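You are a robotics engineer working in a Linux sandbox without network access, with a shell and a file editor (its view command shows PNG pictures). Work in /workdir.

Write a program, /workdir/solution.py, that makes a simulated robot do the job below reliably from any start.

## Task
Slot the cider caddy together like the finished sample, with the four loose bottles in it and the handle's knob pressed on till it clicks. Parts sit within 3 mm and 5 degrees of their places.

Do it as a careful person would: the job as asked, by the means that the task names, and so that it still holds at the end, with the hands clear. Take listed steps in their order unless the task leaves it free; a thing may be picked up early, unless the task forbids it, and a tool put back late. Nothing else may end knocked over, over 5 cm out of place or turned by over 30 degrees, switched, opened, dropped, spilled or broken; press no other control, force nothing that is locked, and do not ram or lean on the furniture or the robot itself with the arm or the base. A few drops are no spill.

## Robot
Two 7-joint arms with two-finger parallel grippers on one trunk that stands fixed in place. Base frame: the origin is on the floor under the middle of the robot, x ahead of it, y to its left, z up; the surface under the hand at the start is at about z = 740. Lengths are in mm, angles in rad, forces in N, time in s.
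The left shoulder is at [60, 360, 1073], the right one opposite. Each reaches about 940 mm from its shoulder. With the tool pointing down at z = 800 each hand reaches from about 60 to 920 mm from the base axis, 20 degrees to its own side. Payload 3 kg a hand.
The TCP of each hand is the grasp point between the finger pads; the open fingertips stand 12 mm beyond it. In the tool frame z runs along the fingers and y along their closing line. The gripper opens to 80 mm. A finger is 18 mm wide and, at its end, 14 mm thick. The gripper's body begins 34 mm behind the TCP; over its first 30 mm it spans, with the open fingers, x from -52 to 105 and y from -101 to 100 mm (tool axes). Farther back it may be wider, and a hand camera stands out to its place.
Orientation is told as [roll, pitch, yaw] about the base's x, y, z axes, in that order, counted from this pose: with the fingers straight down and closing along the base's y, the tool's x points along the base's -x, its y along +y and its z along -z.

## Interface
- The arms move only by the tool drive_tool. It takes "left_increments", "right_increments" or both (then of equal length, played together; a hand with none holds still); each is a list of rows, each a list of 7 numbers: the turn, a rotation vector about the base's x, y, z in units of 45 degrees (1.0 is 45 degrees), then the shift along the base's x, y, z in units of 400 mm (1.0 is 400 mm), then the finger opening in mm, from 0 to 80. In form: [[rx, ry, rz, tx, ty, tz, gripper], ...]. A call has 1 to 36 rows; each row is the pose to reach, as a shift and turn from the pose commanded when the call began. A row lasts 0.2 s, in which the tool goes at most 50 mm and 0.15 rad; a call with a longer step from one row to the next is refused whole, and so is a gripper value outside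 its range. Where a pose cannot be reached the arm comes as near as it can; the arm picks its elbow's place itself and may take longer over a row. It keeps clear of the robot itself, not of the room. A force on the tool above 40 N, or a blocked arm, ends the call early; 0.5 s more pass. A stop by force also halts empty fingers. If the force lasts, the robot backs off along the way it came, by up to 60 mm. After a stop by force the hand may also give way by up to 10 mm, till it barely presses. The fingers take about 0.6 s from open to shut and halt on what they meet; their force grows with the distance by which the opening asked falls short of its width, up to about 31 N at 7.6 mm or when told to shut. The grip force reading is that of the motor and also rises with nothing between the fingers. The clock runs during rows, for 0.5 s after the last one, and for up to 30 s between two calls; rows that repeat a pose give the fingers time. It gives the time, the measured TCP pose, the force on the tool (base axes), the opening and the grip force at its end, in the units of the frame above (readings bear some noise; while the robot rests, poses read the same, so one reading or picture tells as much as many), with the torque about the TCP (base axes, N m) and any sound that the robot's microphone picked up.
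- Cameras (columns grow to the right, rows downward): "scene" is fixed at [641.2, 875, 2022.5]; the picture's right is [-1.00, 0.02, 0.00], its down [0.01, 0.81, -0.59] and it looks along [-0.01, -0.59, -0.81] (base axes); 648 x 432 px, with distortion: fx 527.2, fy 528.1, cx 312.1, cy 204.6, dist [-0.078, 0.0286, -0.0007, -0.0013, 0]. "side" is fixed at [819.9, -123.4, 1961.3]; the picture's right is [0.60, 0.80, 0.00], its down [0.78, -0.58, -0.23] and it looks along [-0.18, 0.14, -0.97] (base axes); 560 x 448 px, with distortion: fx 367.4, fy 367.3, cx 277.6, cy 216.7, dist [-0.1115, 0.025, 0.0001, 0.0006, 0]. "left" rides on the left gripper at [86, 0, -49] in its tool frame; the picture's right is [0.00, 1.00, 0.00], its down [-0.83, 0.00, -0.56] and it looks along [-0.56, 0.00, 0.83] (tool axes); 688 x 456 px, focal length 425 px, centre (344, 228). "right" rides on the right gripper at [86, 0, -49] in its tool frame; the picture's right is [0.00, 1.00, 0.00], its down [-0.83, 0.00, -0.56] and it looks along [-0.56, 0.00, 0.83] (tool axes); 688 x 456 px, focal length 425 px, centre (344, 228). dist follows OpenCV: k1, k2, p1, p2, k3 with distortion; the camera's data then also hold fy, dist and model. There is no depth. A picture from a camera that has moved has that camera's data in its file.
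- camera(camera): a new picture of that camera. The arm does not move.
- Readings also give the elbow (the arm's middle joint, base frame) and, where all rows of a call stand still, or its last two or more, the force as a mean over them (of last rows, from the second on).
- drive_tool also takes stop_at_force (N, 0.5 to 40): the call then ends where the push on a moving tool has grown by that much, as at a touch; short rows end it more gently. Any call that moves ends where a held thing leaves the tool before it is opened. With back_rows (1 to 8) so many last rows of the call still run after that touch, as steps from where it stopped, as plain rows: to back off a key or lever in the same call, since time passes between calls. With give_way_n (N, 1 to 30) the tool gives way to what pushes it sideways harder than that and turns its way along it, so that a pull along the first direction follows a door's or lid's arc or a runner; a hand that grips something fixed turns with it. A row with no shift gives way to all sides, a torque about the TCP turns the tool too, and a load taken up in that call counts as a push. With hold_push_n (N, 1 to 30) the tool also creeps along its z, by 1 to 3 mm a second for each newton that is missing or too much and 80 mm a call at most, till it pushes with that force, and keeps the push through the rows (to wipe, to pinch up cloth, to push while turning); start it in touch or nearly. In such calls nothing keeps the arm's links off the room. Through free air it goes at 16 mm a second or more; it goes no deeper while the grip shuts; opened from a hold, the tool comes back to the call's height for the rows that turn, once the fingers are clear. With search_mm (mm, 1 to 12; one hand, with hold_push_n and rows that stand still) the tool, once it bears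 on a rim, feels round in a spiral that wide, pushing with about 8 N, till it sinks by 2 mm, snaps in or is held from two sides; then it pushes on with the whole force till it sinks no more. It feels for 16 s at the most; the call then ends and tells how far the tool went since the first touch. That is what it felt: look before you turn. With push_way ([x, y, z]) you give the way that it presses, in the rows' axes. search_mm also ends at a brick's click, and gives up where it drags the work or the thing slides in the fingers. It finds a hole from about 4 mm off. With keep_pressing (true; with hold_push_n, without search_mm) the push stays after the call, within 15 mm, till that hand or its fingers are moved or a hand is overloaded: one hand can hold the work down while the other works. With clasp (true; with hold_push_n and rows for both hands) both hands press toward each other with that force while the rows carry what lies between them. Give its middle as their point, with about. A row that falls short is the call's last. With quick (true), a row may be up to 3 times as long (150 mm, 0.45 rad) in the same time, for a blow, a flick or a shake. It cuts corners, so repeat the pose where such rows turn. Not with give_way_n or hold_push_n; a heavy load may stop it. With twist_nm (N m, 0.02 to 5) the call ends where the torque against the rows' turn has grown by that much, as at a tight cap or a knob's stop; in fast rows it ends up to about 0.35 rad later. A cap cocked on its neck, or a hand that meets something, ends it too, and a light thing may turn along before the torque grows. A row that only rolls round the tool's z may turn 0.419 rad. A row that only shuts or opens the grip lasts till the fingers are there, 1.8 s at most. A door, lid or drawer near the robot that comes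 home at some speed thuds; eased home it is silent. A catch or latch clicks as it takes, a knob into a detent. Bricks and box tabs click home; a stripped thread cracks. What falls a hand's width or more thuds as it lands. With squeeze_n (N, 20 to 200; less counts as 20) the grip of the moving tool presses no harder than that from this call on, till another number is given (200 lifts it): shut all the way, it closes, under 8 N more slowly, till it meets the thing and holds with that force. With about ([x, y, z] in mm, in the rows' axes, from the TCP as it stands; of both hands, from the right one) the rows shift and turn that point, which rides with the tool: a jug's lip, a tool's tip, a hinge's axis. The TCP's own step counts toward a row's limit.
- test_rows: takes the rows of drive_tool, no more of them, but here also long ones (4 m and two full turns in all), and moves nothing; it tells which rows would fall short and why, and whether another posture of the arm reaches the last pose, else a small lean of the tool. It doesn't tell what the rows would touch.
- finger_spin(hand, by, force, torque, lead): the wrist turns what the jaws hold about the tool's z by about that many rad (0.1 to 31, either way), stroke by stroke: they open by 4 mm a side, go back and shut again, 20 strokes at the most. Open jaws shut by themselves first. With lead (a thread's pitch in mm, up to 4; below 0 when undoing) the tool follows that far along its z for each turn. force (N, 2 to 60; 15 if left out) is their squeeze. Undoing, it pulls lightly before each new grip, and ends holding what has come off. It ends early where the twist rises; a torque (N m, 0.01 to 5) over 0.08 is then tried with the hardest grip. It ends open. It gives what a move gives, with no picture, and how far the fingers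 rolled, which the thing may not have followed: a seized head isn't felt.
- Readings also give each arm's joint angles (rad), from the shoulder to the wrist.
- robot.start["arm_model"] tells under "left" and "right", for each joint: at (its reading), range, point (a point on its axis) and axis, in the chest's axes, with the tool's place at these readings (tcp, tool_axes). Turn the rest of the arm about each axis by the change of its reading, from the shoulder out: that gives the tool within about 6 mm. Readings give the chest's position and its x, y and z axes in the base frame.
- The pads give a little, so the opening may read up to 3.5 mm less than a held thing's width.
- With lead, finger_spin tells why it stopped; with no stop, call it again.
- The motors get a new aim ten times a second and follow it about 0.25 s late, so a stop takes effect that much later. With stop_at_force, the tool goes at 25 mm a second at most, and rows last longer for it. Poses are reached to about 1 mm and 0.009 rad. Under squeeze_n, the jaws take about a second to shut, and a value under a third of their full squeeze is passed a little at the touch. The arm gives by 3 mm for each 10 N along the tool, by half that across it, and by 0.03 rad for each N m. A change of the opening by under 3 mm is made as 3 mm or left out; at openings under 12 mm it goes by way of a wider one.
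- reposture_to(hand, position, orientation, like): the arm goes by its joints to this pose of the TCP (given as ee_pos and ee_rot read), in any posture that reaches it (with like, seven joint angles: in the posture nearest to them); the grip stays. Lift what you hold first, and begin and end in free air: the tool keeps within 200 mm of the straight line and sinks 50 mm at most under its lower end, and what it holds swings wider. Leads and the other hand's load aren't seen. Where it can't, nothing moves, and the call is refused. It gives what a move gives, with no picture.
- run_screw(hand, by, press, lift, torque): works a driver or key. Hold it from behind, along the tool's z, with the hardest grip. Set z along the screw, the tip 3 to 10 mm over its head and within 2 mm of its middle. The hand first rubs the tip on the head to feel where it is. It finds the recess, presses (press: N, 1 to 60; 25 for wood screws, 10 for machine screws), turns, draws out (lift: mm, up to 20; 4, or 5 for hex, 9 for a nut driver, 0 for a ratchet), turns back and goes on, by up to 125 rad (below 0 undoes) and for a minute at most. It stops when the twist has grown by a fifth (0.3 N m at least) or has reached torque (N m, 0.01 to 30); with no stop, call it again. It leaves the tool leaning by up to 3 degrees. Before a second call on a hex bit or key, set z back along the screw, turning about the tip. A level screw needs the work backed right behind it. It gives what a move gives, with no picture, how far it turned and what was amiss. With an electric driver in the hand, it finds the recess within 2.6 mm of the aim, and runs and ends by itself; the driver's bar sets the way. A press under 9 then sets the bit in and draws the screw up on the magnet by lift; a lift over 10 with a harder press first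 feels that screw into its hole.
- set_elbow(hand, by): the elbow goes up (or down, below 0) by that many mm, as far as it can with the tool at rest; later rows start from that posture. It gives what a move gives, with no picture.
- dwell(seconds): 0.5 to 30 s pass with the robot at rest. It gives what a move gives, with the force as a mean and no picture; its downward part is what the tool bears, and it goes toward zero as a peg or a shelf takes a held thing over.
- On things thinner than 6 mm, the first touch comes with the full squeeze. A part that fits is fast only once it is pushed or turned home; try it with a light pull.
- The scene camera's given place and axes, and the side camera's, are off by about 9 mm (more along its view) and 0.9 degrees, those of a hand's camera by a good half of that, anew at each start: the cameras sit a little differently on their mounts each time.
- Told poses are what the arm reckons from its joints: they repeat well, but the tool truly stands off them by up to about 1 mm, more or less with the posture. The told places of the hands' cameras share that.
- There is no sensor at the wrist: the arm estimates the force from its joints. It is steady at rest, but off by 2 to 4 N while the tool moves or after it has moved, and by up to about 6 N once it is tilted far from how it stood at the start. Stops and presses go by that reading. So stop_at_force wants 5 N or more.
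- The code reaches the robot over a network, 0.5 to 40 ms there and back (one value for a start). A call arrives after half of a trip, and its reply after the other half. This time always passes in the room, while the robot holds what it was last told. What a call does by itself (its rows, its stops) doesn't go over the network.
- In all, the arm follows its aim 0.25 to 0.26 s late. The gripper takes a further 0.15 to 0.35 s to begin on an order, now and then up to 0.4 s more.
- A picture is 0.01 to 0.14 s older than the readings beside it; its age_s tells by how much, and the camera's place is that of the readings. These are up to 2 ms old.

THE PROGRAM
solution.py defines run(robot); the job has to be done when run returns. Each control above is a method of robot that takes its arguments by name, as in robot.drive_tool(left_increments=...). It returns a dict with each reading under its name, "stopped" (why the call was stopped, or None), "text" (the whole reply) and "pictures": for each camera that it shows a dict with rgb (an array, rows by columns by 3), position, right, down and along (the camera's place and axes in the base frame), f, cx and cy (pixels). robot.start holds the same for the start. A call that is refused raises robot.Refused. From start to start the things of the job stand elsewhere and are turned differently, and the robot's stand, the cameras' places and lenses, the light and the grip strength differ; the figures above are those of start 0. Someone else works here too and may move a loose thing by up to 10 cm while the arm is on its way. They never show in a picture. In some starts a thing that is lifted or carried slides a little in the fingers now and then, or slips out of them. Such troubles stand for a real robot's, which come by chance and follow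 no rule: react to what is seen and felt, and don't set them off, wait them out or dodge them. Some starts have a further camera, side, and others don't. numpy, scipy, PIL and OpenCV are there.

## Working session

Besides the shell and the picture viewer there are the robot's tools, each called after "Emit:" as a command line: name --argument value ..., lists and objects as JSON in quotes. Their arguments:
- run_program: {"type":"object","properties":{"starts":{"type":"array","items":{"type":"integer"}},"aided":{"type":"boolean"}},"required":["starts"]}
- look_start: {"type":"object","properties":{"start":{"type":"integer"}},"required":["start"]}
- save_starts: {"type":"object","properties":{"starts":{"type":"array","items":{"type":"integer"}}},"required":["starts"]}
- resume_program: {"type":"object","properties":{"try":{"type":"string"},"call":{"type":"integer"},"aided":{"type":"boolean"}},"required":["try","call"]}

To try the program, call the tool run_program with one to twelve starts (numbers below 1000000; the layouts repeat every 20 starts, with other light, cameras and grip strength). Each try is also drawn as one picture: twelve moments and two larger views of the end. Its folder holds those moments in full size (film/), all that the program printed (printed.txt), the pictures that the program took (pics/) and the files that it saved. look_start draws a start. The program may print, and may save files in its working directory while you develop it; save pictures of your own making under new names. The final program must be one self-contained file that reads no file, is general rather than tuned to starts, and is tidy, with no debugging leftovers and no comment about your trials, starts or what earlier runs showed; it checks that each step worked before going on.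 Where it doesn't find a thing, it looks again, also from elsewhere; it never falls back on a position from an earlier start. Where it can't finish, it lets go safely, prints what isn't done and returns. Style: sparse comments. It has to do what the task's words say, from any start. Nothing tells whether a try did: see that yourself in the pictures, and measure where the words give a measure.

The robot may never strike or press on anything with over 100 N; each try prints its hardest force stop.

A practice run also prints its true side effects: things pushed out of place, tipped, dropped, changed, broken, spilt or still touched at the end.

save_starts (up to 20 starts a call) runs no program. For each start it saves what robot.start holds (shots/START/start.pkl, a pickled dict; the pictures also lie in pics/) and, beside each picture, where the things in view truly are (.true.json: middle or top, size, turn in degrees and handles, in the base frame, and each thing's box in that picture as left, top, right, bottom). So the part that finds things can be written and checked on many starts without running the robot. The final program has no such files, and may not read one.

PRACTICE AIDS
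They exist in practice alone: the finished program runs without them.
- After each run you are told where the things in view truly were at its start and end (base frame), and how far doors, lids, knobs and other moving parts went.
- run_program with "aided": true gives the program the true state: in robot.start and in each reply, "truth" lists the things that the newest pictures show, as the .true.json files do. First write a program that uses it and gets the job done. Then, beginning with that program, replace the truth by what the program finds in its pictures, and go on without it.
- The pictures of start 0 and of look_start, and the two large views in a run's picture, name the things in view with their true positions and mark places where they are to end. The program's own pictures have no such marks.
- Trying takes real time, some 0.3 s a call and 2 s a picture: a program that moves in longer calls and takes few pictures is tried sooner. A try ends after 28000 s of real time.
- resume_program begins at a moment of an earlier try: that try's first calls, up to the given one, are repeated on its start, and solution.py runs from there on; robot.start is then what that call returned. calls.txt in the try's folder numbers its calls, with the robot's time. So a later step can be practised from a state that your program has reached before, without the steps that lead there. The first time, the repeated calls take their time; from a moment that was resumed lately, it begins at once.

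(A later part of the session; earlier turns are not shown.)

```bash
cd /workdir && cat src/c0_colour.py src/c_vision.py src/d_search.py
```

```text
def ramp(x, zero, one):
    return np.clip((x - zero) / (one - zero), 0, 1)


def classify(rgb):
    """For each pixel how well it suits each colour of the kit, with the table taken as grey."""
    logs = np.log(rgb + 6)
    red, blue, light = logs[..., 0] - logs[..., 1], logs[..., 2] - logs[..., 1], logs[..., 1]
    white = np.array([0.03, -0.11, 5.0])
    for spread_ in (0.12, 0.06):
        table = (np.hypot(red - white[0], blue - white[1]) < spread_) & (light > 4.1) & (light < 5.5)
        if table.mean() > 0.03:
            white = np.array([np.median(c[table][::7]) for c in (red, blue, light)], np.float32)
    cast = ramp(light, 5.58, 5.35)
    red, blue, light = red - white[0] * cast, blue - white[1] * cast, light - white[2]
    chroma, hue = np.hypot(red, blue), np.degrees(np.arctan2(blue, red))
    out = np.zeros(rgb.shape[:2] + (6,), np.float32)
    out[..., GREY] = ramp(chroma, 0.19, 0.11) * ramp(light, -1.1, -0.6)
    out[..., WOOD] = ramp(chroma, 0.12, 0.2) * ramp(hue, -82, -74) * ramp(hue, -38, -48) * ramp(light, -1.7, -0.9)
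    out[..., BLUE] = ramp(0.55 * blue - 0.8 * red, 0.12, 0.25)
    out[..., GREEN] = ramp(chroma, 0.2, 0.35) * ramp(hue, -135, -120) * ramp(hue, -82, -89)
    out[..., BROWN] = ramp(red, 0.06, 0.18) * np.maximum(ramp(hue, -72, -60) * ramp(light, -0.4, -0.85), ramp(hue, -48, -40))
    out[..., GOLD] = ramp(chroma, 0.14, 0.25) * ramp(hue, -100, -92) * ramp(hue, -66, -74)
    return out


# ---------------------------------------------------------------- seeing

class Thing:
    def __init__(self, shape, T):
        self.shape, self.T = shape, T

    @property
    def name(self):
        return self.shape.name

    @property
    def p(self):
        return self.T[:3, 3]

    @property
    def middle(self):
        return apply(self.T, self.shape.middle)

    @property
    def hull(self):
        return apply(self.T, self.shape.hull)

    @property
    def lowest(self):
        return self.hull[:, 2].min()

    def distance(self, points):
        return self.shape.distance(apply(inv(self.T), points))


def restore_poses(poses):
    for thing, T in poses.items():
        thing.T = T


def fingers(shape, tool, width):
    return [Thing(shape, tool @ at(yaw=yaw) @ at(y=width / 2)) for yaw in (0, 180)]


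class Mount:
    """How a camera truly sits against its told place."""

    def __init__(self):
        self.T = np.eye(4)


class Eye:
    """A hand's camera with the tool at some pose; hands are the parts of the robot that it may see."""

    def __init__(self, tool, mount, hands):
        self.told, self.mount, self.slack, self.hands = tool @ LENS, mount, np.eye(4), hands
        self.f, self.centre, self.size = np.array([425.0, 425.0]), np.array([343.5, 227.5]), np.array([688, 456])

    @property
    def T(self):
        return self.told @ self.mount.T @ self.slack

    def project(self, points):
        q = apply(inv(self.T), points)
        return q[..., :2] / np.maximum(q[..., 2:], 1.0) * self.f + self.centre

    def rays(self, pixels):
        flat = (np.asarray(pixels, float) - self.centre) / self.f
        return np.concatenate([flat, np.ones_like(flat[..., :1])], -1) @ self.T[:3, :3].T

    def inside(self, pixels, rim=2):
        return np.all((pixels > rim) & (pixels < self.size - 1 - rim), -1)

    def faces(self, thing):
        q = apply(inv(self.T), thing.middle)
        return np.all(np.abs(q[:2]) < (q[2] + 2 * thing.shape.radius) * self.size / 2 / self.f + thing.shape.radius)

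    def cover(self, things, grow=0):
        """The pixels that these things take up."""
        mask = np.zeros(self.size[::-1], np.uint8)
        for thing in things:
            corners = apply(thing.T, thing.shape.corners)
            pixels = self.project(corners)
            if ((corners - self.T[:3, 3]) @ self.T[:3, 2]).min() > 10 and self.inside(pixels, -100).any():
                for patch in np.split(np.round(pixels).astype(np.int32), thing.shape.cuts):
                    cv2.fillPoly(mask, [patch], 1)
        return cv2.dilate(mask, np.ones((2 * grow + 1, 2 * grow + 1), np.uint8)) > 0

    def first(self, points, things, short=1.0):
        """For each point the index of the nearest thing in front of it (or -1), and the share of the way to it."""
        eye = self.T[:3, 3]
        best, index = np.ones(len(points)), np.full(len(points), -1)
        length = norm(points - eye, axis=1)
        ways = (points - eye) / length[:, None]
        for k, thing in enumerate(things):
            to = thing.middle - eye
            near = np.flatnonzero((norm(np.cross(ways, to), axis=1) < thing.shape.radius) & (ways @ to - thing.shape.radius < length))
            if len(near):
                back = inv(thing.T)
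                t = thing.shape.entry(apply(back, eye), apply(back, points[near]), short)
                closer = t < best[near]
                best[near[closer]], index[near[closer]] = t[closer], k
        return index, best


class View(Eye):
    def __init__(self, picture, tool, mount, hands):
        axes = Rotation.from_matrix(np.array([picture["right"], picture["down"], picture["along"]]).T).as_matrix()
        super().__init__(pose(tool[:3, 3], axes @ LENS[:3, :3].T), mount, hands)
        smooth = cv2.GaussianBlur(picture["rgb"].astype(np.float32), (0, 0), 0.6)
        self.smooth = (smooth * 256).astype(np.uint16)
        self.classes = [(layer * 255).astype(np.uint8) for layer in np.moveaxis(classify(smooth), -1, 0)]
        self.f = np.array([picture["f"], picture.get("fy", picture["f"])])
        self.centre = np.array([picture["cx"], picture["cy"]]) - 0.5
        self.size = np.array(smooth.shape[1::-1])

    def shade(self, colour):
        return self.classes[colour] / np.float32(255)


def sample(image, pixels):
    flat = pixels.reshape(-1, 2).astype(np.float32)
    padded = np.resize(flat, (-(-len(flat) // 256), 256, 2))
    values = cv2.remap(image, padded, None, cv2.INTER_LINEAR, borderMode=cv2.BORDER_REPLICATE)
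    return values.reshape(padded.size // 2, -1)[:len(flat)].reshape(*pixels.shape[:-1], -1)


class Edges:
    """The edge points of a thing that a view should show, and where the picture has them."""

    def __init__(self, view, thing, others, reach):
        shape, self.view, self.thing = thing.shape, view, thing
        eye = apply(inv(thing.T), view.T[:3, 3])
        ways = unit(eye - shape.points)
        face1, face2 = np.sum(ways * shape.n1, 1), np.sum(ways * shape.n2, 1)
        rim = (face1 > 0) != (face2 > 0)
        world = apply(thing.T, shape.points)
        pixels = view.project(world)
        ahead = (world - view.T[:3, 3]) @ view.T[:3, 2] > 30
        index = np.flatnonzero((rim | (shape.crease & (np.minimum(face1, face2) > 0.1))) & ahead & view.inside(pixels, 4))
        if len(index):
            lifted = shape.points[index] + 0.4 * unit(shape.n1[index] + shape.n2[index])
            index = index[view.first(apply(thing.T, lifted), [thing] + others + view.hands)[0] < 0]
        along = view.project(apply(thing.T, shape.points[index] + 0.5 * shape.tangents[index])) - pixels[index]
        keep = norm(along, axis=1) > 0.1
        index, along = index[keep], unit(along[keep])
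        self.index, self.points, self.count = index, shape.points[index], len(index)
        self.rim = rim[index]
        if not self.count:
            self.normals, self.targets, self.weights = np.zeros((0, 2)), np.zeros((0, 2)), np.zeros(0)
            return
        pixels, normals = pixels[index], along[:, ::-1] * [1, -1]
        outward = view.project(apply(thing.T, self.points + 0.5 * (shape.n1 + shape.n2)[index])) - pixels
        normals *= np.where(np.sum(outward * normals, 1) < 0, -1, 1)[:, None]
        self.normals = normals
        self.match(pixels, along, shape.colours[index], reach)

    def match(self, pixels, along, colours, reach):
        offsets = np.arange(-reach - 3, reach + 3.1, 0.5)
        line = pixels[:, None] + offsets[:, None] * self.normals[:, None]
        profile = np.mean([sample(self.view.smooth, line + k * along[:, None]) for k in (-1.5, 0, 1.5)], 0) / 256
        rows = np.arange(self.count)
        own = sum(sample(self.view.classes[c], line)[..., 0] / 255 * (colours == c)[:, None] for c in set(colours))
        slope = norm(profile[:, 2:] - profile[:, :-2], axis=2)
        level = np.sqrt(profile[:, 6:-6].mean(2) / 128 + 0.15)
        left, here, right = slope[:, 4:-6], slope[:, 5:-5], slope[:, 6:-4]
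        inner, outer = np.maximum(own[:, 1:-11], own[:, 3:-9]), own[:, 11:-1]
        likely = np.where(self.rim[:, None], (self.thing.shape.sheen + inner) * (1.3 - outer), 0.03 + np.minimum(inner, outer))
        strength = np.minimum(here / level, 25) * likely * ((here >= left) & (here > right))
        offsets = offsets[6:-6]
        pick = np.argmax(strength * np.exp(-0.5 * (offsets / (0.7 * reach)) ** 2), 1)
        a, b, c = left[rows, pick], here[rows, pick], right[rows, pick]
        offset = offsets[pick] + 0.25 * np.clip((a - c) / np.minimum(a - 2 * b + c, -1e-6), -1, 1)
        self.targets = pixels + offset[:, None] * self.normals
        self.weights = np.clip((strength[rows, pick] - 2.0) / 8, 0, 1) * np.where(self.rim, 1.0, 0.5)

    def residuals(self):
        return np.sum((self.view.project(apply(self.thing.T, self.points)) - self.targets) * self.normals, 1)

    def slopes(self):
        """How the residuals change with a step of the thing and with a step of the camera."""
        to_camera = inv(self.view.T) @ self.thing.T
        q = apply(to_camera, self.points)
        n = self.normals * self.view.f
        g = np.c_[n, -np.sum(n * q[:, :2], 1) / q[:, 2]] / q[:, 2:]
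        local = g @ to_camera[:3, :3]
        return np.c_[local, np.cross(self.points, local)], -np.c_[g, np.cross(q, g)]


def spread(shift, tilt=None, z=None, yaw=None):
    degrees = [tilt, tilt, tilt if yaw is None else yaw]
    return np.r_[shift, shift, shift if z is None else z, rad(degrees)]


def carried(A):
    """Turns a small step of a frame into the step of a frame that stands at A in it."""
    R = A[:3, :3].T
    return np.block([[R, -R @ np.cross(np.eye(3), A[:3, 3])], [np.zeros((3, 3)), R]])


def fit(free, views, others=(), reaches=(8, 5, 3, 2), groups=(), mounts=(), slack=None):
    """Moves the things in free (thing: spread of its pose) till their edges lie on those of the views.

    A group (things, frame, spread) also moves as one; slack (view: spread) lets single pictures shift.
    Returns for each thing the share of its outline that was found and the number of outline points.
    """
    spreads = {**free, **{mount: spread(6, 0.6, 9) for mount in mounts}, **(slack or {}), **{k: g[2] for k, g in enumerate(groups)}}
    for view in slack or ():
        view.slack = np.eye(4)
    place = {owner: slice(6 * k, 6 * k + 6) for k, owner in enumerate(spreads)}
    stiffness = np.concatenate(list(spreads.values())) ** -2.0
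    total = np.zeros(len(stiffness))
    links = {thing: [(thing, np.eye(6))] + [(k, carried(inv(frame) @ thing.T))
                                            for k, (members, frame, _) in enumerate(groups) if thing in members] for thing in free}
    scene = list(free) + [o for o in others if o not in free]
    for reach in reaches:
        sets = [Edges(view, thing, [o for o in scene if o is not thing], reach) for view in views for thing in free if view.faces(thing)]
        sets = [e for e in sets if e.count]
        for scale in (0.5 * reach, 0.3 * reach, max(0.15 * reach, 0.5)):
            H, b = np.diag(stiffness), stiffness * total
            for e in sets:
                r = e.residuals()
                w = e.weights / (1 + (r / scale) ** 2) ** 2 / max(scale, 1.0) ** 2 * min(1.0, 100 / e.count)
                by_thing, by_camera = e.slopes()
                parts = [(place[owner], by_thing @ A) for owner, A in links[e.thing]]
                parts += [(place[owner], by_camera) for owner in (e.view.mount, e.view) if owner in place]
                for i, Ji in parts:
                    b[i] += Ji.T @ (w * r)
                    for j, Jj in parts:
                        H[i, j] += Ji.T @ (w[:, None] * Jj)
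            step = -np.linalg.solve(H, b)
            total += step
            for k, (members, frame, _) in enumerate(groups):
                change = nudged(frame, step[place[k]]) @ inv(frame)
                for thing in members:
                    thing.T = trued(change @ thing.T)
            for owner in (*free, *mounts):
                owner.T = nudged(owner.T, step[place[owner]])
            for view in slack or ():
                view.slack = nudged(view.slack, step[place[view]])
    quality = {}
    for thing in free:
        found = [((np.abs(e.residuals()) < 1.2) & (e.weights > 0.1))[e.rim] for e in sets if e.thing is thing]
        found = np.concatenate(found) if found else np.zeros(0)
        quality[thing] = (found.mean() if len(found) else 0.0, len(found))
    return quality


# ---------------------------------------------------------------- searching

ROOM = (370, 1120), (-680, 680)
RESTING = spread(15, 0.3, 0.5, 8)


class Template:
    """Points in and round some parts (shape, pose) as they rest, sorted by height and colour."""

    def __init__(self, parts, period=180, lowest=2.0, play=spread(0.01, 0.01)):
        self.parts, self.period, self.play = parts, period, play
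        things = [Thing(shape, T) for shape, T in parts]
        points = np.concatenate([apply(t.T, t.shape.hull) for t in things])
        low, high = points.min(0), points.max(0)
        self.reach = norm(points[:, :2], axis=1).max() + 15
        self.layers = []
        random = np.random.default_rng(0)
        foot = max(low[2] + 2, lowest)
        for z in np.linspace(foot, high[2] - 2.5, int(np.clip((high[2] - foot) / 6, 2, 7))):
            grid = np.stack(np.meshgrid(*(np.arange(low[k] - 12, high[k] + 12, 1.5) for k in (0, 1)), [z]), -1).reshape(-1, 3)
            solids = [(solid.colour, solid.distance(apply(inv(t.T), grid))) for t in things for solid in t.shape.solids]
            nearest = np.min([d for _, d in solids], 0)
            for colour in {c for c, _ in solids}:
                own = np.min([d for c, d in solids if c == colour], 0)
                inner, outer = grid[(own < -1) & (own > -14), :2], grid[(own < 11) & (nearest > 5), :2]
                if len(inner) > 8:
                    self.layers.append((z, colour, *(random.permutation(p)[:40] for p in (inner, outer))))


def standing(shape):
    return Template([(shape, at())], 0 if shape.round else 180, {BOTTLE: 80, PEG: 20, FLOOR: 20}.get(shape, 6))


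def unexplained(views, known):
    return [~view.cover(list(known) + view.hands, 2) for view in views]


def level_to_picture(view, xs, ys, z):
    """The homography from the cells of a level plane to the pixels of a view."""
    plane = np.array([[xs[1] - xs[0], 0, xs[0]], [0, ys[1] - ys[0], ys[0]], [0, 0, z], [0, 0, 1]])
    K = np.array([[view.f[0], 0, view.centre[0]], [0, view.f[1], view.centre[1]], [0, 0, 1]])
    return K @ (inv(view.T) @ plane)[:3]


def evidence(views, masks, z, colour, xs, ys):
    """How much the views agree that this colour lies at each cell of a level plane."""
    sums = np.zeros((len(ys), len(xs), 2), np.float32)
    for view, free in zip(views, masks):
        H = level_to_picture(view, xs, ys, z)
        votes = cv2.merge([(view.shade(colour) - view.shade(GREY)) * free, free.astype(np.float32)])
        ahead = H[2, 0] * np.arange(len(xs)) + H[2, 1] * np.arange(len(ys))[:, None] + H[2, 2] > 30
        sums += ahead[..., None] * cv2.warpPerspective(votes, H, (len(xs), len(ys)), flags=cv2.INTER_LINEAR | cv2.WARP_INVERSE_MAP)
    return sums[..., 0] / (sums[..., 1] + 0.5)


def search(template, views, known, area=ROOM, count=4, cell=3.0):
    """The likeliest places (score, pose on the table) of a template, leaving out what the known things explain."""
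    rim = int(template.reach / cell) + 1
    xs, ys = (np.arange(low - rim * cell, high + rim * cell, cell) for low, high in area)
    free = unexplained(views, known)
    maps = [evidence(views, free, TABLE + z, colour, xs, ys) for z, colour, _, _ in template.layers]
    rows, columns = len(ys) - 2 * rim, len(xs) - 2 * rim
    best, best_yaw = np.full((rows, columns), -9, np.float32), np.zeros((rows, columns))
    for yaw in np.arange(0, template.period or 1, np.clip(500 / template.reach, 4, 15)):
        R, score = at(yaw=yaw)[:2, :2], np.zeros((rows, columns), np.float32)
        for layer, (_, _, inner, outer) in zip(maps, template.layers):
            for points, weight in ((inner, 1.0), (outer, -0.4)):
                part = np.zeros_like(score)
                for i, j in np.round(points @ R.T / cell).astype(int) + rim:
                    part += layer[j:j + rows, i:i + columns]
                score += part * np.float32(weight / max(len(points), 1) / len(maps))
        best_yaw[score > best] = yaw
        best = np.maximum(best, score)
    peaks = np.argwhere((best == ndimage.maximum_filter(best, 11)) & (best > 0.1))
    peaks = sorted(peaks, key=lambda cell_: -best[tuple(cell_)])[:count]
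    return [(best[j, i], at(xs[i + rim], ys[j + rim], TABLE, best_yaw[j, i])) for j, i in peaks]


def table_outline(views, known):
    """The table top as a convex polygon."""
    xs, ys = np.arange(300, 1300, 4.0), np.arange(-800, 800, 4.0)
    grey = evidence(views, unexplained(views, known), TABLE, GOLD, xs, ys) < -0.45
    labels, _ = ndimage.label(ndimage.binary_opening(grey, iterations=4))
    rows, columns = np.nonzero(labels == np.argmax(np.bincount(labels.ravel())[1:]) + 1)
    return cv2.convexHull(np.c_[xs[columns], ys[rows]].astype(np.float32))[:, 0]


def inset(outline, points):
    """How far points lie inside the table's edge."""
    inward = unit(np.roll(outline, -1, 0) - outline)[:, ::-1] * [-1, 1]
    inward *= np.sign(np.sum((outline.mean(0) - outline) * inward, 1))[:, None]
    return (points[..., :2] @ inward.T - np.sum(outline * inward, 1)).min(-1)


# ---------------------------------------------------------------- finding a part that lies anyhow

def twins(shape):
    """The turns that leave a part looking the same."""
    return [at(yaw=yaw) for yaw in range(0, 360, 15 if shape.round else 180)]


def nearest_twin(shape, T, like):
    """The same pose of a part, labelled so that it is turned as little as possible from like."""
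    D = inv(T) @ like
    yaw = np.degrees(np.arctan2(D[1, 0] - D[0, 1], D[0, 0] + D[1, 1]))
    return T @ at(yaw=yaw if shape.round else 180 * round(yaw / 180))


def swing(a, b):
    """The least turn that takes the direction a to b."""
    axis = np.cross(unit(a), unit(b))
    return turn(unit(axis) * np.arctan2(norm(axis), unit(a) @ unit(b)))


def laid(shape, T, height=0.0):
    return shifted(T, Z * (height - apply(T, shape.points)[:, 2].min()))


def lies(shape):
    """The ways in which a part may come to rest on the table, the proper one first."""
    flat = spin(X, 90)
    turns = {FLOOR: [at()], HANDLE: [spin(X, 92)], BOTTLE: [at(), flat], KNOB: [at(), flat, spin(X, 180)],
             PEG: [at(), flat, spin(Y, 90), spin(X, 180)]}.get(shape, [at(), flat])
    return [laid(shape, shifted(T, -apply(T, shape.middle))) for T in turns]


def settled(shape, T):
    """The nearest pose in which a part lies plainly on the table, if T is near one."""
    up = T[2, :3]
    rests = [(lie @ twin)[2, :3] for lie in lies(shape) for twin in twins(shape)]
    rest = max(rests, key=lambda rest: rest @ up)
    R = swing(T[:3, :3] @ rest, Z) @ T[:3, :3]
    result = laid(shape, pose(apply(T, shape.middle) - R @ shape.middle, R), TABLE)
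    return result if rest @ up > np.cos(rad(12)) and abs(apply(result, shape.middle)[2] - apply(T, shape.middle)[2]) < 4 else None


def levelled(shape, T):
    """The same pose of a round part, labelled so that its y is level."""
    return T @ at(yaw=np.degrees(np.arctan2(T[2, 1], T[2, 0]))) if shape.round else T


def backdrop(view, known, outline):
    """For each pixel the depth of what is known to be there, and the colours that this may have."""
    pixels = np.stack(np.meshgrid(*(np.arange(1, n, 3) for n in view.size)), -1)
    eye, rays, things = view.T[:3, 3], view.rays(pixels).reshape(-1, 3), known + view.hands
    depth = (TABLE - eye[2]) / np.minimum(rays[:, 2], -0.1)
    ends = eye + rays * depth[:, None]
    index, share = view.first(ends, things, 0)
    palette = [[any(solid.colour in (c, BLACK) for solid in t.shape.solids) for c in range(6)] for t in things] + [[False] * 6]
    colours = np.array(palette)[index] | ((index < 0) & (inset(outline, ends) < 8))[:, None]
    layers = [cv2.dilate(layer.reshape(pixels.shape[:2]).astype(np.float32), None) for layer in (-depth * share, *colours.T)]
    layers = [cv2.resize(layer, tuple(view.size), interpolation=cv2.INTER_NEAREST) for layer in layers]
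    return -layers[0], layers[1:]


class Clues:
    """How much the views speak for something unknown of each colour, at each cell of the space over an area."""
    CELL, LEVELS = 3.0, 80

    def __init__(self, colours, views, known, outline, area):
        xs, ys = (np.arange(*span, self.CELL, dtype=np.float32) for span in area)
        self.colours, self.low = colours, np.array([xs[0], ys[0], TABLE - self.CELL / 2])
        self.votes = np.full((len(colours), self.LEVELS, len(ys), len(xs)), -1, np.float32)
        images = []
        for view in views:
            depth, expected = backdrop(view, known, outline)
            images.append(cv2.merge([depth] + [view.shade(c) * (1.7 - 0.8 * expected[c]) - 0.7 for c in colours]))
        for k in range(1, self.LEVELS - 1):
            total, count = 0, 0.7
            for view, image in zip(views, images):
                H = level_to_picture(view, xs, ys, self.low[2] + k * self.CELL)
                layer = cv2.warpPerspective(image, H, (len(xs), len(ys)), flags=cv2.INTER_NEAREST | cv2.WARP_INVERSE_MAP)
                depth = H[2, 0] * np.arange(len(xs)) + H[2, 1] * np.arange(len(ys))[:, None] + H[2, 2]
                seen = ((depth > 30) & (depth < layer[..., 0] + 2))[..., None]
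                total, count = total + layer[..., 1:] * seen, count + seen
            self.votes[:, k] = np.moveaxis(total / count, -1, 0)

    def at(self, colours, points):
        cells = ((points - self.low) / self.CELL).T[::-1]
        planes = np.searchsorted(self.colours, colours)
        return np.array([ndimage.map_coordinates(self.votes[c], cells[:, k], order=1, mode="nearest") for k, c in enumerate(planes)]).T

    def likely_poses(self, shape, hunches, count=8, swarm=2400):
        """The hunches (poses) with their scores, and poses that fit the clues, found by letting a swarm of guesses climb."""
        random = np.random.default_rng(0)
        outward = unit(shape.n1 + shape.n2)
        inner, outer = shape.points - 3 * outward, shape.points + 7 * outward
        own, free = (random.permutation(np.flatnonzero(ok))[:n] for ok, n in ((shape.distance(inner) < -1, 60), (shape.distance(outer) > 5, 30)))
        points, colours = np.r_[inner[own], outer[free]] - shape.middle, shape.colours[np.r_[own, free]]

        def score(R, p):
            votes = self.at(colours, points @ R.transpose(0, 2, 1) + p[:, None])
            return votes[:, :len(own)].mean(1) - 0.3 * votes[:, len(own):].clip(0).mean(1)

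        given = [(score(T[None, :3, :3], apply(T, shape.middle)[None])[0], T) for T in hunches]
        main = self.votes[self.colours.index(np.bincount(colours).argmax())]
        cells = np.argwhere(main > 0.05)
        if not len(cells):
            return given
        odds = main[tuple(cells.T)].astype(float) ** 4
        starts = self.low + self.CELL * random.choice(cells, swarm, p=odds / odds.sum())[:, ::-1]
        rests = np.array(lies(shape))[random.integers(len(lies(shape)), size=swarm)]
        R = Rotation.from_rotvec(random.uniform(0, 2 * np.pi, (swarm, 1)) * Z).as_matrix() @ rests[:, :3, :3]
        R[::3] = Rotation.from_quat(random.normal(size=(len(R[::3]), 4))).as_matrix()
        p = starts - (R @ points[random.integers(len(own), size=swarm), :, None])[..., 0]
        p[1::3, 2] = TABLE + (rests[:, 2, 3] + rests[:, 2, :3] @ shape.middle)[1::3]
        scores = score(R, p)
        for stride in np.geomspace(4 + shape.radius / 5, 1, 90):
            step = random.normal(size=(swarm, 6)) * stride * (random.random((swarm, 6)) < 0.5)
            tried = Rotation.from_rotvec(step[:, 3:] / shape.radius * 1.5).as_matrix() @ R, p + step[:, :3]
            new = score(*tried)
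            better = new > scores
            R[better], p[better], scores[better] = tried[0][better], tried[1][better], new[better]
        found = []
        for k in np.argsort(-scores)[:swarm // 4]:
            T = pose(p[k] - R[k] @ shape.middle, R[k])
            if len(found) < count and all(np.any(np.array(gap(nearest_twin(shape, T, other), other)) > (10, 20)) for _, other in found):
                found.append((scores[k], T))
        return given + found
```

```bash
cd /workdir && cat src/e_arm.py src/f_bench.py
```

```text
# ---------------------------------------------------------------- arms

class Trouble(Exception):
    """A step did not go as planned."""


class NoWay(Trouble):
    """An arm cannot get there; nothing has moved."""


class Lost(Trouble):
    """A thing is not where it was thought to be."""

    def __init__(self, thing, what="is not where it was"):
        super().__init__(f"the {thing.name} {what}")
        self.thing = thing


class Slipped(Lost):
    def __init__(self, thing):
        super().__init__(thing, "slipped out of the fingers")


def hand_pose(p, yaw=0.0, pitch=0.0, pad=0.0):
    """Fingers down at p, turned by yaw and then tipped so that they point ahead by pitch."""
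    return at(*p, yaw) @ spin(Y, -pitch) @ pose(R=DOWN) @ at(z=-pad)


def viewpoint(target, yaw, elevation, distance):
    T = hand_pose((0, 0, 0), yaw, 55.8 - elevation)
    return shifted(T, np.asarray(target) - apply(T @ LENS, Z * distance))


def yaw_of(T):
    """The turn about the vertical, apart from any lean."""
    R = T[:3, :3] @ DOWN
    return np.degrees(np.arctan2(R[1, 0] - R[0, 1], R[0, 0] + R[1, 1]))


def between(a, b, limit=40.0):
    """The gap between two things, looked at no farther than limit."""
    if norm(a.middle - b.middle) - a.shape.radius - b.shape.radius > limit:
        return limit
    for one, other in ((a, b), (b, a)):
        points = apply(inv(other.T) @ one.T, one.shape.hull)
        points = points[np.all((points > other.shape.low - limit) & (points < other.shape.high + limit), 1)]
        if len(points):
            limit = min(limit, other.shape.distance(points).min())
        if limit <= 0:
            break
    return limit


class Chain:
    """An arm's kinematics; the robot leans toward the posture EASY, each joint by its WEIGHT."""
    EASY, WEIGHT = np.array([-0.6, 0, 0, 2.0, -0.4, 1.4, 0.15]), np.array([1.4, 0, 1.7, 0.3, 1.1, 0.3, 0.8])
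    BALLS = np.array([90, 90, 80, 68, 62, 62, 62, 54, 56])

    def __init__(self, model, chest, sign):
        self.sign = sign
        self.zero, self.range = np.array(model["at"]), np.array(model["range"])
        self.points, self.axes = apply(chest, model["point"]), unit(np.array(model["axis"]) @ chest[:3, :3].T)
        self.tool = chest @ pose(model["tcp"], np.array(model["tool_axes"]).T)
        self.shoulder = self.points[0]
        self.K = np.array([np.cross(np.eye(3), axis) for axis in self.axes])

    def forward(self, q):
        R, t = np.tile(np.eye(3), (len(q), 1, 1)), np.zeros((len(q), 3))
        points, axes = [], []
        for K, point, axis, angle in zip(self.K, self.points, self.axes, (q - self.zero).T):
            points.append(R @ point + t)
            axes.append(R @ axis)
            R = R @ (np.eye(3) + np.sin(angle)[:, None, None] * K + (1 - np.cos(angle))[:, None, None] * (K @ K))
            t = points[-1] - R @ point
        return R @ self.tool[:3, :3], R @ self.tool[:3, 3] + t, np.stack(points, 1), np.stack(axes, 1)

    def bearing(self, T):
        wrist = apply(T, -207 * Z) - self.shoulder
        return np.degrees(np.arctan2(wrist[1], wrist[0]))

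    def twist(self, T):
        """The hand's yaw, counted so that it stays within the last joint's range."""
        middle = self.bearing(T) - 45 * self.sign
        return middle + wrap(yaw_of(T) - middle)

    def solve(self, poses):
        """Elbow-up joint angles for each pose, and how awkward they are (inf: out of reach)."""
        poses = np.array(poses)
        q = np.array([[-self.sign * rad(self.bearing(T)), 0.3, 0, 1.8, 0, 1.0, self.sign * rad(self.twist(T) - self.bearing(T))]
                      for T in poses])
        for pull in [1e-3] * 18 + [0] * 2:
            R, p, points, axes = self.forward(q)
            error = np.c_[(poses[:, :3, 3] - p) / 300, Rotation.from_matrix(poses[:, :3, :3] @ R.transpose(0, 2, 1)).as_rotvec()]
            J = np.concatenate([np.cross(axes, p[:, None] - points) / 300, axes], 2)
            H = J @ J.transpose(0, 2, 1) + np.diag(self.WEIGHT + 0.7) * 1e-3
            b = J @ error[..., None] - (pull * self.WEIGHT * (q - self.EASY))[..., None]
            step = np.linalg.solve(H, b)[..., 0]
            q += step * np.minimum(1, 0.5 / np.maximum(np.abs(step).max(1, keepdims=True), 1e-9))
            q[:, 3] = np.maximum(q[:, 3], 0.6)
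        spare = np.minimum(q - self.range[:, 0], self.range[:, 1] - q).min(1)
        awkward = 2 * ramp(spare, 0.7, 0.1) + 2 * ramp(q[:, 3], 1.3, 0.8) + 2 * ramp(q[:, 5], 0.45, 0) + ramp(np.abs(q[:, 4]), 1.2, 2.4)
        return q, np.where((norm(error, axis=1) < 0.01) & (spare > 0.1) & (q[:, 3] > 0.78), awkward, np.inf)

    def links(self, q):
        """Centres of the BALLS that cover the forearm, its side plate and the wrist."""
        R, p, points, axes = (part[0] for part in self.forward(q[None]))
        forearm = np.linspace(points[3], points[4], 6)
        return np.r_[forearm, [points[4] + 76 * axes[5], forearm[3:5].mean(0) + 72 * axes[5], p - 225 * R[:, 2]]]


class Arm:
    def __init__(self, robot, side, things):
        self.robot, self.side, self.things = robot, side, things
        self.sign = 1 if side == "left" else -1
        start = robot.start
        self.chain = Chain(start["arm_model"][side], pose(start["chest position"], np.array(start["chest axes"]).T), self.sign)
        self.mount, self.other = Mount(), None
        self.held = self.hold = self.first_hold = self.grasp = None
        self.opening = 80.0
        self.read(start)
        self.aim = self.T
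        self.home = hand_pose((290, 610 * self.sign, 1130))

    def read(self, reply):
        if self.side + "_ee_pos" in reply:
            self.T = pose(reply[self.side + "_ee_pos"], Rotation.from_euler("xyz", reply[self.side + "_ee_rot"]).as_matrix() @ DOWN)
            self.force, self.width = np.array(reply[self.side + "_force"]), reply[self.side + "_width"]
            self.q = np.array(reply[self.side + "_joint angles"])
            if self.held:
                self.held.T = self.T @ self.hold

    def call(self, control, **arguments):
        try:
            reply = getattr(self.robot, control)(**arguments)
        except self.robot.Refused as refusal:
            raise Trouble(f"the robot refused a move: {refusal}")
        for arm in (self, self.other):
            arm.read(reply)
        for arm in (self, self.other):
            if arm.held and (arm.width < arm.grasp.width - 6 or f"({arm.side} hand): the held thing left" in reply["text"]):
                thing, arm.held = arm.held, None
                self.aim, self.other.aim = self.T, self.other.T
                raise Slipped(thing)
        return reply

    def rows(self, poses):
        rows, last = [], np.zeros(3)
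        for T in poses:
            v = turn_of(T[:3, :3] @ self.aim[:3, :3].T)
            last = min(v, v - 2 * np.pi * unit(v), key=lambda w: norm(w - last))
            rows.append([*(last / (np.pi / 4)).tolist(), *((T - self.aim)[:3, 3] / 400).tolist(), float(self.opening)])
        return rows

    def drive(self, poses, **options):
        """Plays poses as rows; returns the last reply."""
        while True:
            count = next((k for k, T in enumerate(poses[:36]) if gap(self.aim, T)[1] > 150), 36)
            reply = self.call("drive_tool", **{self.side + "_increments": self.rows(poses[:count])}, **options)
            self.aim, poses = trued(poses[:count][-1]), poses[count:]
            if reply["stopped"] or gap(self.aim, self.T)[0] > 12:
                self.aim, poses = self.T, []
            if not poses:
                return reply

    def drive_both(self, mine, theirs):
        goals = {self: mine, self.other: theirs}
        reply = self.call("drive_tool", **{arm.side + "_increments": arm.rows([T] * 3) for arm, T in goals.items()})
        for arm, T in goals.items():
            arm.aim = arm.T if reply["stopped"] else T
        return reply

    def line(self, A, B, mm, degrees):
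        """Poses from A to B; the hand turns the way that its last joint allows."""
        yaws = [self.chain.twist(T) for T in (A, B)]
        if abs(wrap(yaws[1] - yaws[0])) < 20:
            yaws[1] = yaws[0] + wrap(yaws[1] - yaws[0])
        a, b = (pose(T[:3, 3], turn(-Z * rad(yaw)) @ T[:3, :3]) for T, yaw in zip((A, B), yaws))
        count = int(max(gap(a, b)[0] / mm, (gap(a, b)[1] + abs(yaws[1] - yaws[0])) / degrees)) + 1
        shares = np.arange(1, count + 1) / count
        steps = [blend(a, b, s) for s in shares]
        return [pose(T[:3, 3], turn(Z * rad(np.interp(s, (0, 1), yaws))) @ T[:3, :3]) for T, s in zip(steps, shares)]

    def paced(self, waypoints, speed):
        """Rows through the waypoints at speed (mm a row), easing in and out of each."""
        picks = []
        for A, B in zip((self.aim, *waypoints), waypoints):
            fine, k, stride = self.line(A, B, speed / 8, min(speed / 5, 8.0) / 8), -1, 0
            while k < len(fine) - 1:
                stride = max(1, min(8, stride + 2, (len(fine) - k) // 2))
                k += stride
                picks.append(fine[k])
        return picks

    def move(self, *waypoints, speed=36.0, opening=None):
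        self.opening = self.opening if opening is None else opening
        reply = self.drive(self.paced(waypoints, speed))
        off = gap(self.T, waypoints[-1])
        if reply["stopped"] or off[0] > 4 or off[1] > 2:
            self.aim = self.T
            raise Trouble(f"the {self.side} arm was stopped: {reply['stopped'] or 'out of reach'}")
        self.aim = blend(self.aim, self.T, 0.25)

    def settle(self, T):
        self.move(T, speed=12)
        for _ in range(2):
            shift, degrees = gap(self.T, T)
            if shift < 0.5 and degrees < 0.3:
                break
            self.drive([pose(self.aim[:3, 3] + (T - self.T)[:3, 3], T[:3, :3] @ self.T[:3, :3].T @ self.aim[:3, :3])])

    def feel(self, by, force=6.0, speed=4.0):
        """Goes straight on till something pushes back; returns whether it did."""
        count = int(norm(by) / speed) + 1
        return bool(self.drive([shifted(self.aim, by * k / count) for k in range(1, count + 1)], stop_at_force=force)["stopped"])

    def grip(self, opening):
        self.opening = opening
        self.drive([self.aim] * 2)

    def take(self, thing, hold, grasp):
        self.held, self.grasp = thing, grasp
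        self.hold = self.first_hold = trued(hold)
        thing.T = self.T @ hold

    def release(self):
        self.held = None
        self.grip(self.grasp.release)

    def snap(self):
        picture = self.robot.camera(camera=self.side)["pictures"][self.side]
        return View(picture, self.T, self.mount, fingers(BLIND, self.T, self.width) + self.other.body()[:3])

    def body(self, T=None, width=None, load=None):
        """The hand, and what it holds (load: shape and its pose in the tool frame), as things."""
        T, width = self.T if T is None else T, self.width if width is None else width
        if load is None and self.held:
            load = self.held.shape, self.hold
        return [Thing(PALM, T)] + fingers(FINGER, T, width) + ([Thing(load[0], T @ load[1])] if load else [])

    def room(self, T, things, width=None, load=None, q=None, limit=30.0):
        """The least gap between the arm at T and the things or the table."""
        for part in self.body(T, width, load):
            limit = min(limit, part.lowest - TABLE)
            for thing in things:
                limit = between(part, thing, limit)
                if limit <= 0:
                    return limit
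        if q is not None:
            balls = self.chain.links(q)
            near = [t for t in things if (norm(balls - t.middle, axis=1) - Chain.BALLS).min() < t.shape.radius + limit]
            limit = min(limit, *((gaps - Chain.BALLS).min() for gaps in [balls[:, 2] - TABLE] + [t.distance(balls) for t in near]))
        return limit

    def apart(self, T, q, width=None, load=None, their=None):
        """The least gap between the arm at T and the other arm, as it stands or at their (pose, joint angles)."""
        their_T, their_q = their or (self.other.T, self.other.q)
        mine, theirs = self.body(T, width, load), self.other.body(their_T)
        my_balls, their_balls = self.chain.links(q), self.other.chain.links(their_q)
        gaps = [(norm(my_balls[:, None] - their_balls, axis=2) - Chain.BALLS[:, None] - Chain.BALLS).min()]
        gaps += [(part.distance(balls) - Chain.BALLS).min() for parts, balls in ((mine, their_balls), (theirs, my_balls)) for part in parts]
        return min(gaps + [between(a, b, 60) for a in mine for b in theirs])

    def obstacles(self, but=()):
        return [t for t in self.things if t not in (self.held, self.other.held, *but)]

    def reaches(self, poses):
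        """Asks the robot whether the arm can follow these poses from where it stands."""
        picks = np.unique(np.linspace(0, len(poses) - 1, 30).round().astype(int))
        try:
            reply = self.robot.test_rows(**{self.side + "_increments": self.rows([poses[k] for k in picks])})
        except self.robot.Refused:
            return True
        return "fall short" not in reply["text"]

    def stepping_stones(self, goal):
        """Poses by way of which the hand may get from where it is to the goal."""
        stones, heights = [], (820, 860, 900, 940, 980, 1020, 1060, 1120, 1190)[0 if self.held else 2:]
        for end in (self.T, goal):
            inward = unit((self.chain.shoulder - end[:3, 3]) * [1, 1, 0])
            for T in (end, end @ at(z=-70)):
                stones += [T] + [shifted(T, Z * (z - T[2, 3])) for z in heights if z > T[2, 3] + 20]
            stones += [hand_pose(end[:3, 3] * [1, 1, 0] + inward * by + Z * z, self.chain.twist(end)) for by in (0, 120) for z in heights[::-2]]
        for share, x, z in itertools.product((0.25, 0.75), (420, 600), heights[::-2]):
            y, yaw = (1 - share) * np.array([self.T[1, 3], self.chain.twist(self.T)]) + share * np.array([goal[1, 3], self.chain.twist(goal)])
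            stones.append(hand_pose((x, y, z), yaw))
        return [T for T in stones if T is not self.T and T is not goal]

    def route(self, goal, width, narrow):
        """Waypoints to the goal; narrow (mm) is how far from its ends the way may stay as tight as they are."""
        things = self.obstacles()
        nodes = [self.T, goal] + self.stepping_stones(goal)
        q, awkward = self.chain.solve(nodes)
        ends = [(T, self.room(T, things, width, q=joints), self.apart(T, joints, width)) for T, joints in zip(nodes[:2], q)]

        def clear(T, joints):
            extra = [0.11 * max(0, np.dot(gap(T, end), (1, 2.5)) - narrow) - 2 for end, _, _ in ends]
            room, apart = (min(wish, *(end[k] + e for end, e in zip(ends, extra))) for k, wish in ((1, 22), (2, 45)))
            return self.room(T, things, width, q=joints, limit=room + 1) >= room and self.apart(T, joints, width) >= apart

        def passable(A, B):
            path = self.line(A, B, 18, 7)
            q, awkward = self.chain.solve(path)
            return np.isfinite(awkward[2 * (A is self.T):]).all() and all(clear(path[k], q[k]) for k in np.argsort([T[2, 3] for T in path]))

        if not np.isfinite(awkward[1]):
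            return None
        nodes = nodes[:2] + [T for T, joints, a in zip(nodes[2:], q[2:], awkward[2:]) if np.isfinite(a) and clear(T, joints)]
        points, yaws = np.array([T[:3, 3] for T in nodes]), np.array([self.chain.twist(T) for T in nodes])
        leans = np.array([turn(-Z * rad(yaw)) @ T[:3, 2] for T, yaw in zip(nodes, yaws)])
        lowest = np.array([min(part.lowest for part in self.body(T, width)) for T in nodes]) - TABLE
        ways = points[:, None] - points
        cost = 60 + norm(ways, axis=2) + np.abs(yaws[:, None] - yaws) + 250 * norm(leans[:, None] - leans, axis=2)
        cost *= 1 + bool(self.held) * (lowest[:, None] + lowest) / 200
        checked, refusals = set(), 0
        for attempt in range(200):
            too_low = np.minimum(lowest[:, None], lowest) < max(2 * attempt - 120, 0 if self.held else 145)
            previous, chain = dijkstra(cost + 5 * norm(ways[..., :2], axis=2) * too_low, indices=0, return_predecessors=True)[1], [1]
            while chain[0] > 0:
                chain.insert(0, previous[chain[0]])
            if chain[0] < 0:
                break
            legs = list(zip(chain, chain[1:]))
            for leg in legs:
                if leg not in checked and not passable(nodes[leg[0]], nodes[leg[1]]):
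                    cost[leg] = np.inf
                    break
                checked.add(leg)
            else:
                if self.reaches([T for i, j in legs for T in self.line(nodes[i], nodes[j], 18, 7)]):
                    return [nodes[k] for k in chain[1:]]
                cost[max(legs, key=lambda leg: cost[leg])] = np.inf
                refusals += 1
                if refusals > 5:
                    break

    def strayed(self):
        return np.abs(self.q - self.chain.solve([self.T])[0][0]).max() > 0.7

    def raise_elbow(self):
        self.call("set_elbow", hand=self.side, by=150)
        self.aim = self.T

    def travel(self, goal, opening=None):
        """Goes to a pose in free air by a clear way."""
        width = self.width if self.held or opening is None else max(self.width, opening)
        remedies = [self.raise_elbow] + [self.park] * (goal is not self.home)
        while not (route := next(filter(None, (self.route(goal, width, narrow) for narrow in (0, 110, 260))), None)):
            if not (remedies and self.strayed()):
                raise NoWay(f"no clear way for the {self.side} arm")
            remedies.pop(0)()
        self.move(*route, speed=30 if self.held else 44, opening=opening)

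    def park(self):
        if gap(self.T, self.home)[0] > 10:
            self.travel(self.home)
        if self.strayed():
            with suppress(Trouble):
                self.call("reposture_to", hand=self.side, position=self.home[:3, 3].tolist(), orientation=[0.0, 0.0, 0.0],
                          like=self.chain.solve([self.home])[0][0].tolist())
            self.aim = self.T


# ---------------------------------------------------------------- the table and what stands on it

ASSEMBLED = (
    [(FLOOR, at())] + [(END, at(s * END_X, 0, 0, 90)) for s in (1, -1)] + [(RAIL, at(0, s * RAIL_Y, RAIL_Z)) for s in (1, -1)]
    + [(LOWER, at(z=BOARD_TOP)), (UPPER, at(z=BOARD_TOP, yaw=90))] + [(PEG, at(s * PEG_X, 0, 3, 90)) for s in (1, -1)]
    + [(BOTTLE, at(s * CELL, t * CELL, BOARD_TOP)) for s in (1, -1) for t in (1, -1)]
    + [(HANDLE, at(END_X + 22, 0, HOLE_Z) @ spin(Y, -90)), (KNOB, at(-END_X - 6.1, 0, HOLE_Z) @ spin(Y, -90))])
STOPS = [((560, 450), 0, 75, 480), ((660, 430), 60, 58, 500), ((820, 470), 0, 55, 520), ((760, 430), -70, 62, 500),
         ((900, 220), -25, 62, 470), ((820, 60), -15, 55, 520), ((560, 60), 0, 75, 480), ((620, 0), -90, 55, 500),
         ((500, 250), -165, 66, 480)]
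MORE_STOPS = [((520, 480), 110, 65, 470), ((640, 560), 30, 70, 470), ((880, 420), 15, 70, 430), ((760, 250), 0, 80, 450),
              ((540, 250), -60, 70, 460)]
FIXED = spread(0.01, 0.01)
SLACK = spread(0.5, 0.05)


def racked(divider):
    return [(RACK, at()), (divider, at(0, -55, 8)), (RAIL, at(z=8)), (END, at(0, 55, 8))]


def merit(quality, things):
    """The share of these things' outlines that was found; thin evidence counts for less."""
    return sum(quality[t][0] * quality[t][1] for t in things) / (sum(quality[t][1] for t in things) + 12)


class Bench:
    def __init__(self, robot):
        self.things = []
        self.arms = self.left, self.right = Arm(robot, "left", self.things), Arm(robot, "right", self.things)
        self.left.other, self.right.other = self.right, self.left
        self.sample, self.outline = [], None

    def loose(self, shape):
        return [t for t in self.things if t.shape is shape and t not in self.sample]

    def tour(self, stops):
        views = []
        for arm in self.arms:
            arm.other.park()
            for (x, y), yaw, elevation, distance in stops:
                try:
                    arm.travel(viewpoint((x, y * arm.sign, TABLE), yaw * arm.sign, elevation, distance), 80)
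                except NoWay:
                    continue
                views.append(arm.snap())
            arm.park()
        return views

    def best_match(self, templates, views, area=ROOM, count=3, but=()):
        """Searches for the templates; returns (merit, things) of the likeliest place."""
        known = [t for t in self.things if t not in but]
        places = [(score, template, T) for template in templates for score, T in search(template, views, known, area, count)]
        places.sort(key=lambda place: -place[0])
        best = 0.0, 0.0, []
        for score, template, T in places[:count]:
            if score < places[0][0] - 0.2:
                break
            for yaw in (0, 90) if template.parts[0][0] is PEG else (0,):
                things = [Thing(shape, T @ at(yaw=yaw) @ local) for shape, local in template.parts]
                seen = [t for t in things if len(things) < 5 or t.shape in (END, RAIL)]
                quality = fit({t: template.play for t in seen}, views, known + things, (12, 7, 4, 2), [(things, T, RESTING)])
                if not any(a.shape is b.shape and norm(a.middle - b.middle) < 20 for a in things for b in known):
                    best = max(best, (merit(quality, seen) + score, merit(quality, seen), things), key=lambda b: b[0])
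        return best[1:]

    def calibrate(self, views, reaches):
        things = [t for shape in (FLOOR, END, RAIL, HOLDER) for t in self.loose(shape)]
        free = {t: RESTING if t.shape in (FLOOR, HOLDER) else spread(3, 2, 0.5) for t in things}
        return fit(free, views, self.things, reaches, mounts=[arm.mount for arm in self.arms], slack={v: SLACK for v in views})

    def survey(self):
        """Finds every part, and learns from them how the two cameras sit."""
        for arm in self.arms:
            arm.move(shifted(arm.T, Z * max(0, 1100 - arm.T[2, 3])))
        views = self.tour(STOPS)
        spare = [MORE_STOPS]
        places = search(Template([(FLOOR, at())], lowest=20), views, [])
        self.things += [Thing(FLOOR, T) for _, T in places[:1]]
        if not self.things or merit(self.calibrate(views, (18, 12, 8, 5, 3, 2)), self.things) < 0.5:
            raise Trouble("the caddy's floor was not found")
        self.sample = self.best_match([Template(ASSEMBLED, lowest=40)], views)[1]
        self.things += self.sample
        wanted = [("rack", [Template(racked(divider), 360, 16, spread(1, 1.5, 0.3))]) for divider in (LOWER, UPPER)]
        wanted += [("peg holder", [Template([(HOLDER, at())], lowest=12)]),
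                   ("handle", [Template([(REST, at()), (HANDLE, at(93.5, 0, 24) @ spin(Y, -90))], 360, 18, spread(2, 1, 2))])]
        wanted += [(shape.name, [standing(shape)]) for shape in (BOTTLE,) * 4 + (PEG, PEG, KNOB)]
        for name, templates in wanted:
            share, things = self.best_match(templates, views)
            if share < 0.4 and spare:
                views += self.tour(spare.pop())
                share, things = self.best_match(templates, views)
            if share < 0.3:
                raise Trouble(f"a {name} was not found")
            self.things += things
        self.sort_dividers(views)
        self.outline = table_outline(views, self.things)
        for arm in self.arms:
            close = []
            for _ in range(3):
                close.append(self.glance(arm, self.loose(FLOOR), 230, unlike=close))
            views += close
            arm.park()
        self.calibrate(views, (4, 2, 2))

    def sort_dividers(self, views):
        """Tells the two dividers apart by where their slots open."""
        pair = self.loose(LOWER) + self.loose(UPPER)
        shares = []
        for divider in pair:
            trials = [Thing(shape, divider.T) for shape in (LOWER, UPPER)]
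            others = [t for t in self.things if t is not divider]
            lower, upper = (fit({t: spread(1, 1)}, views, others, (2,))[t][0] for t in trials)
            shares.append(lower - upper)
        for divider, shape in zip(pair if shares[0] > shares[1] else pair[::-1], (LOWER, UPPER)):
            divider.shape = shape

    def outlooks(self, arm, focus, distance, facing=None, unlike=(), keep_off=()):
        """Tool poses from which this arm's camera shows the things in focus well, the best first."""
        points = np.concatenate([apply(t.T, t.shape.hull[::max(1, len(t.shape.hull) // 24)]) for t in focus])
        target = (points.min(0) + points.max(0)) / 2
        poses = [viewpoint(target, yaw, elevation, distance * farther)
                 for yaw in range(-180, 180, 20) for elevation in (32, 46, 60, 76) for farther in (1, 1.3, 1.7)]
        q, cost = arm.chain.solve(poses)
        for k, T in enumerate(poses):
            eye = T @ LENS
            cost[k] += 1.5 * (norm(eye[:3, 3] - target) / distance - 1) + gap(arm.T, T)[0] / 1000 + abs(arm.chain.twist(T) - arm.chain.twist(arm.T)) / 300
            cost[k] += sum(4 * ramp(eye[:3, 2] @ view.T[:3, 2], 0.4, 1) for view in unlike)
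            cost[k] += 0 if facing is None else 2.5 * (1 - abs(eye[:3, 2] @ facing))
        things = [t for t in self.things if t is not arm.held]
        others = [t for t in things if t not in focus] + arm.other.body()[:3]
        good = []
        for k in np.argsort(cost)[:np.isfinite(cost).sum()]:
            if len(good) > 2 and cost[k] > sorted(good)[2][0]:
                break
            eye = Eye(poses[k], arm.mount, fingers(BLIND, poses[k], 80))
            seen = np.mean(eye.inside(eye.project(points), 10) & (eye.first(points, others + eye.hands, 3)[0] < 0))
            if len(good) > 2 and cost[k] + 6 * (1 - seen) > sorted(good)[2][0]:
                continue
            if (seen > 0.3 and arm.room(poses[k], things, 80, q=q[k], limit=36) > 35 and arm.apart(poses[k], q[k], 80) > 50
                    and all(arm.apart(poses[k], q[k], 80, their=state) > 50 for state in keep_off)):
                good.append((cost[k] + 6 * (1 - seen), k))
        return [poses[k] for _, k in sorted(good)]

    def approach(self, arm, focus, distance, **wishes):
        for T in self.outlooks(arm, focus, distance, **wishes):
            try:
                return arm.travel(T, 80)
            except NoWay:
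                continue
        raise NoWay(f"the {arm.side} camera cannot get a view of the {focus[0].name}")

    def glance(self, arm, focus, distance, **wishes):
        self.approach(arm, focus, distance, **wishes)
        return arm.snap()
```

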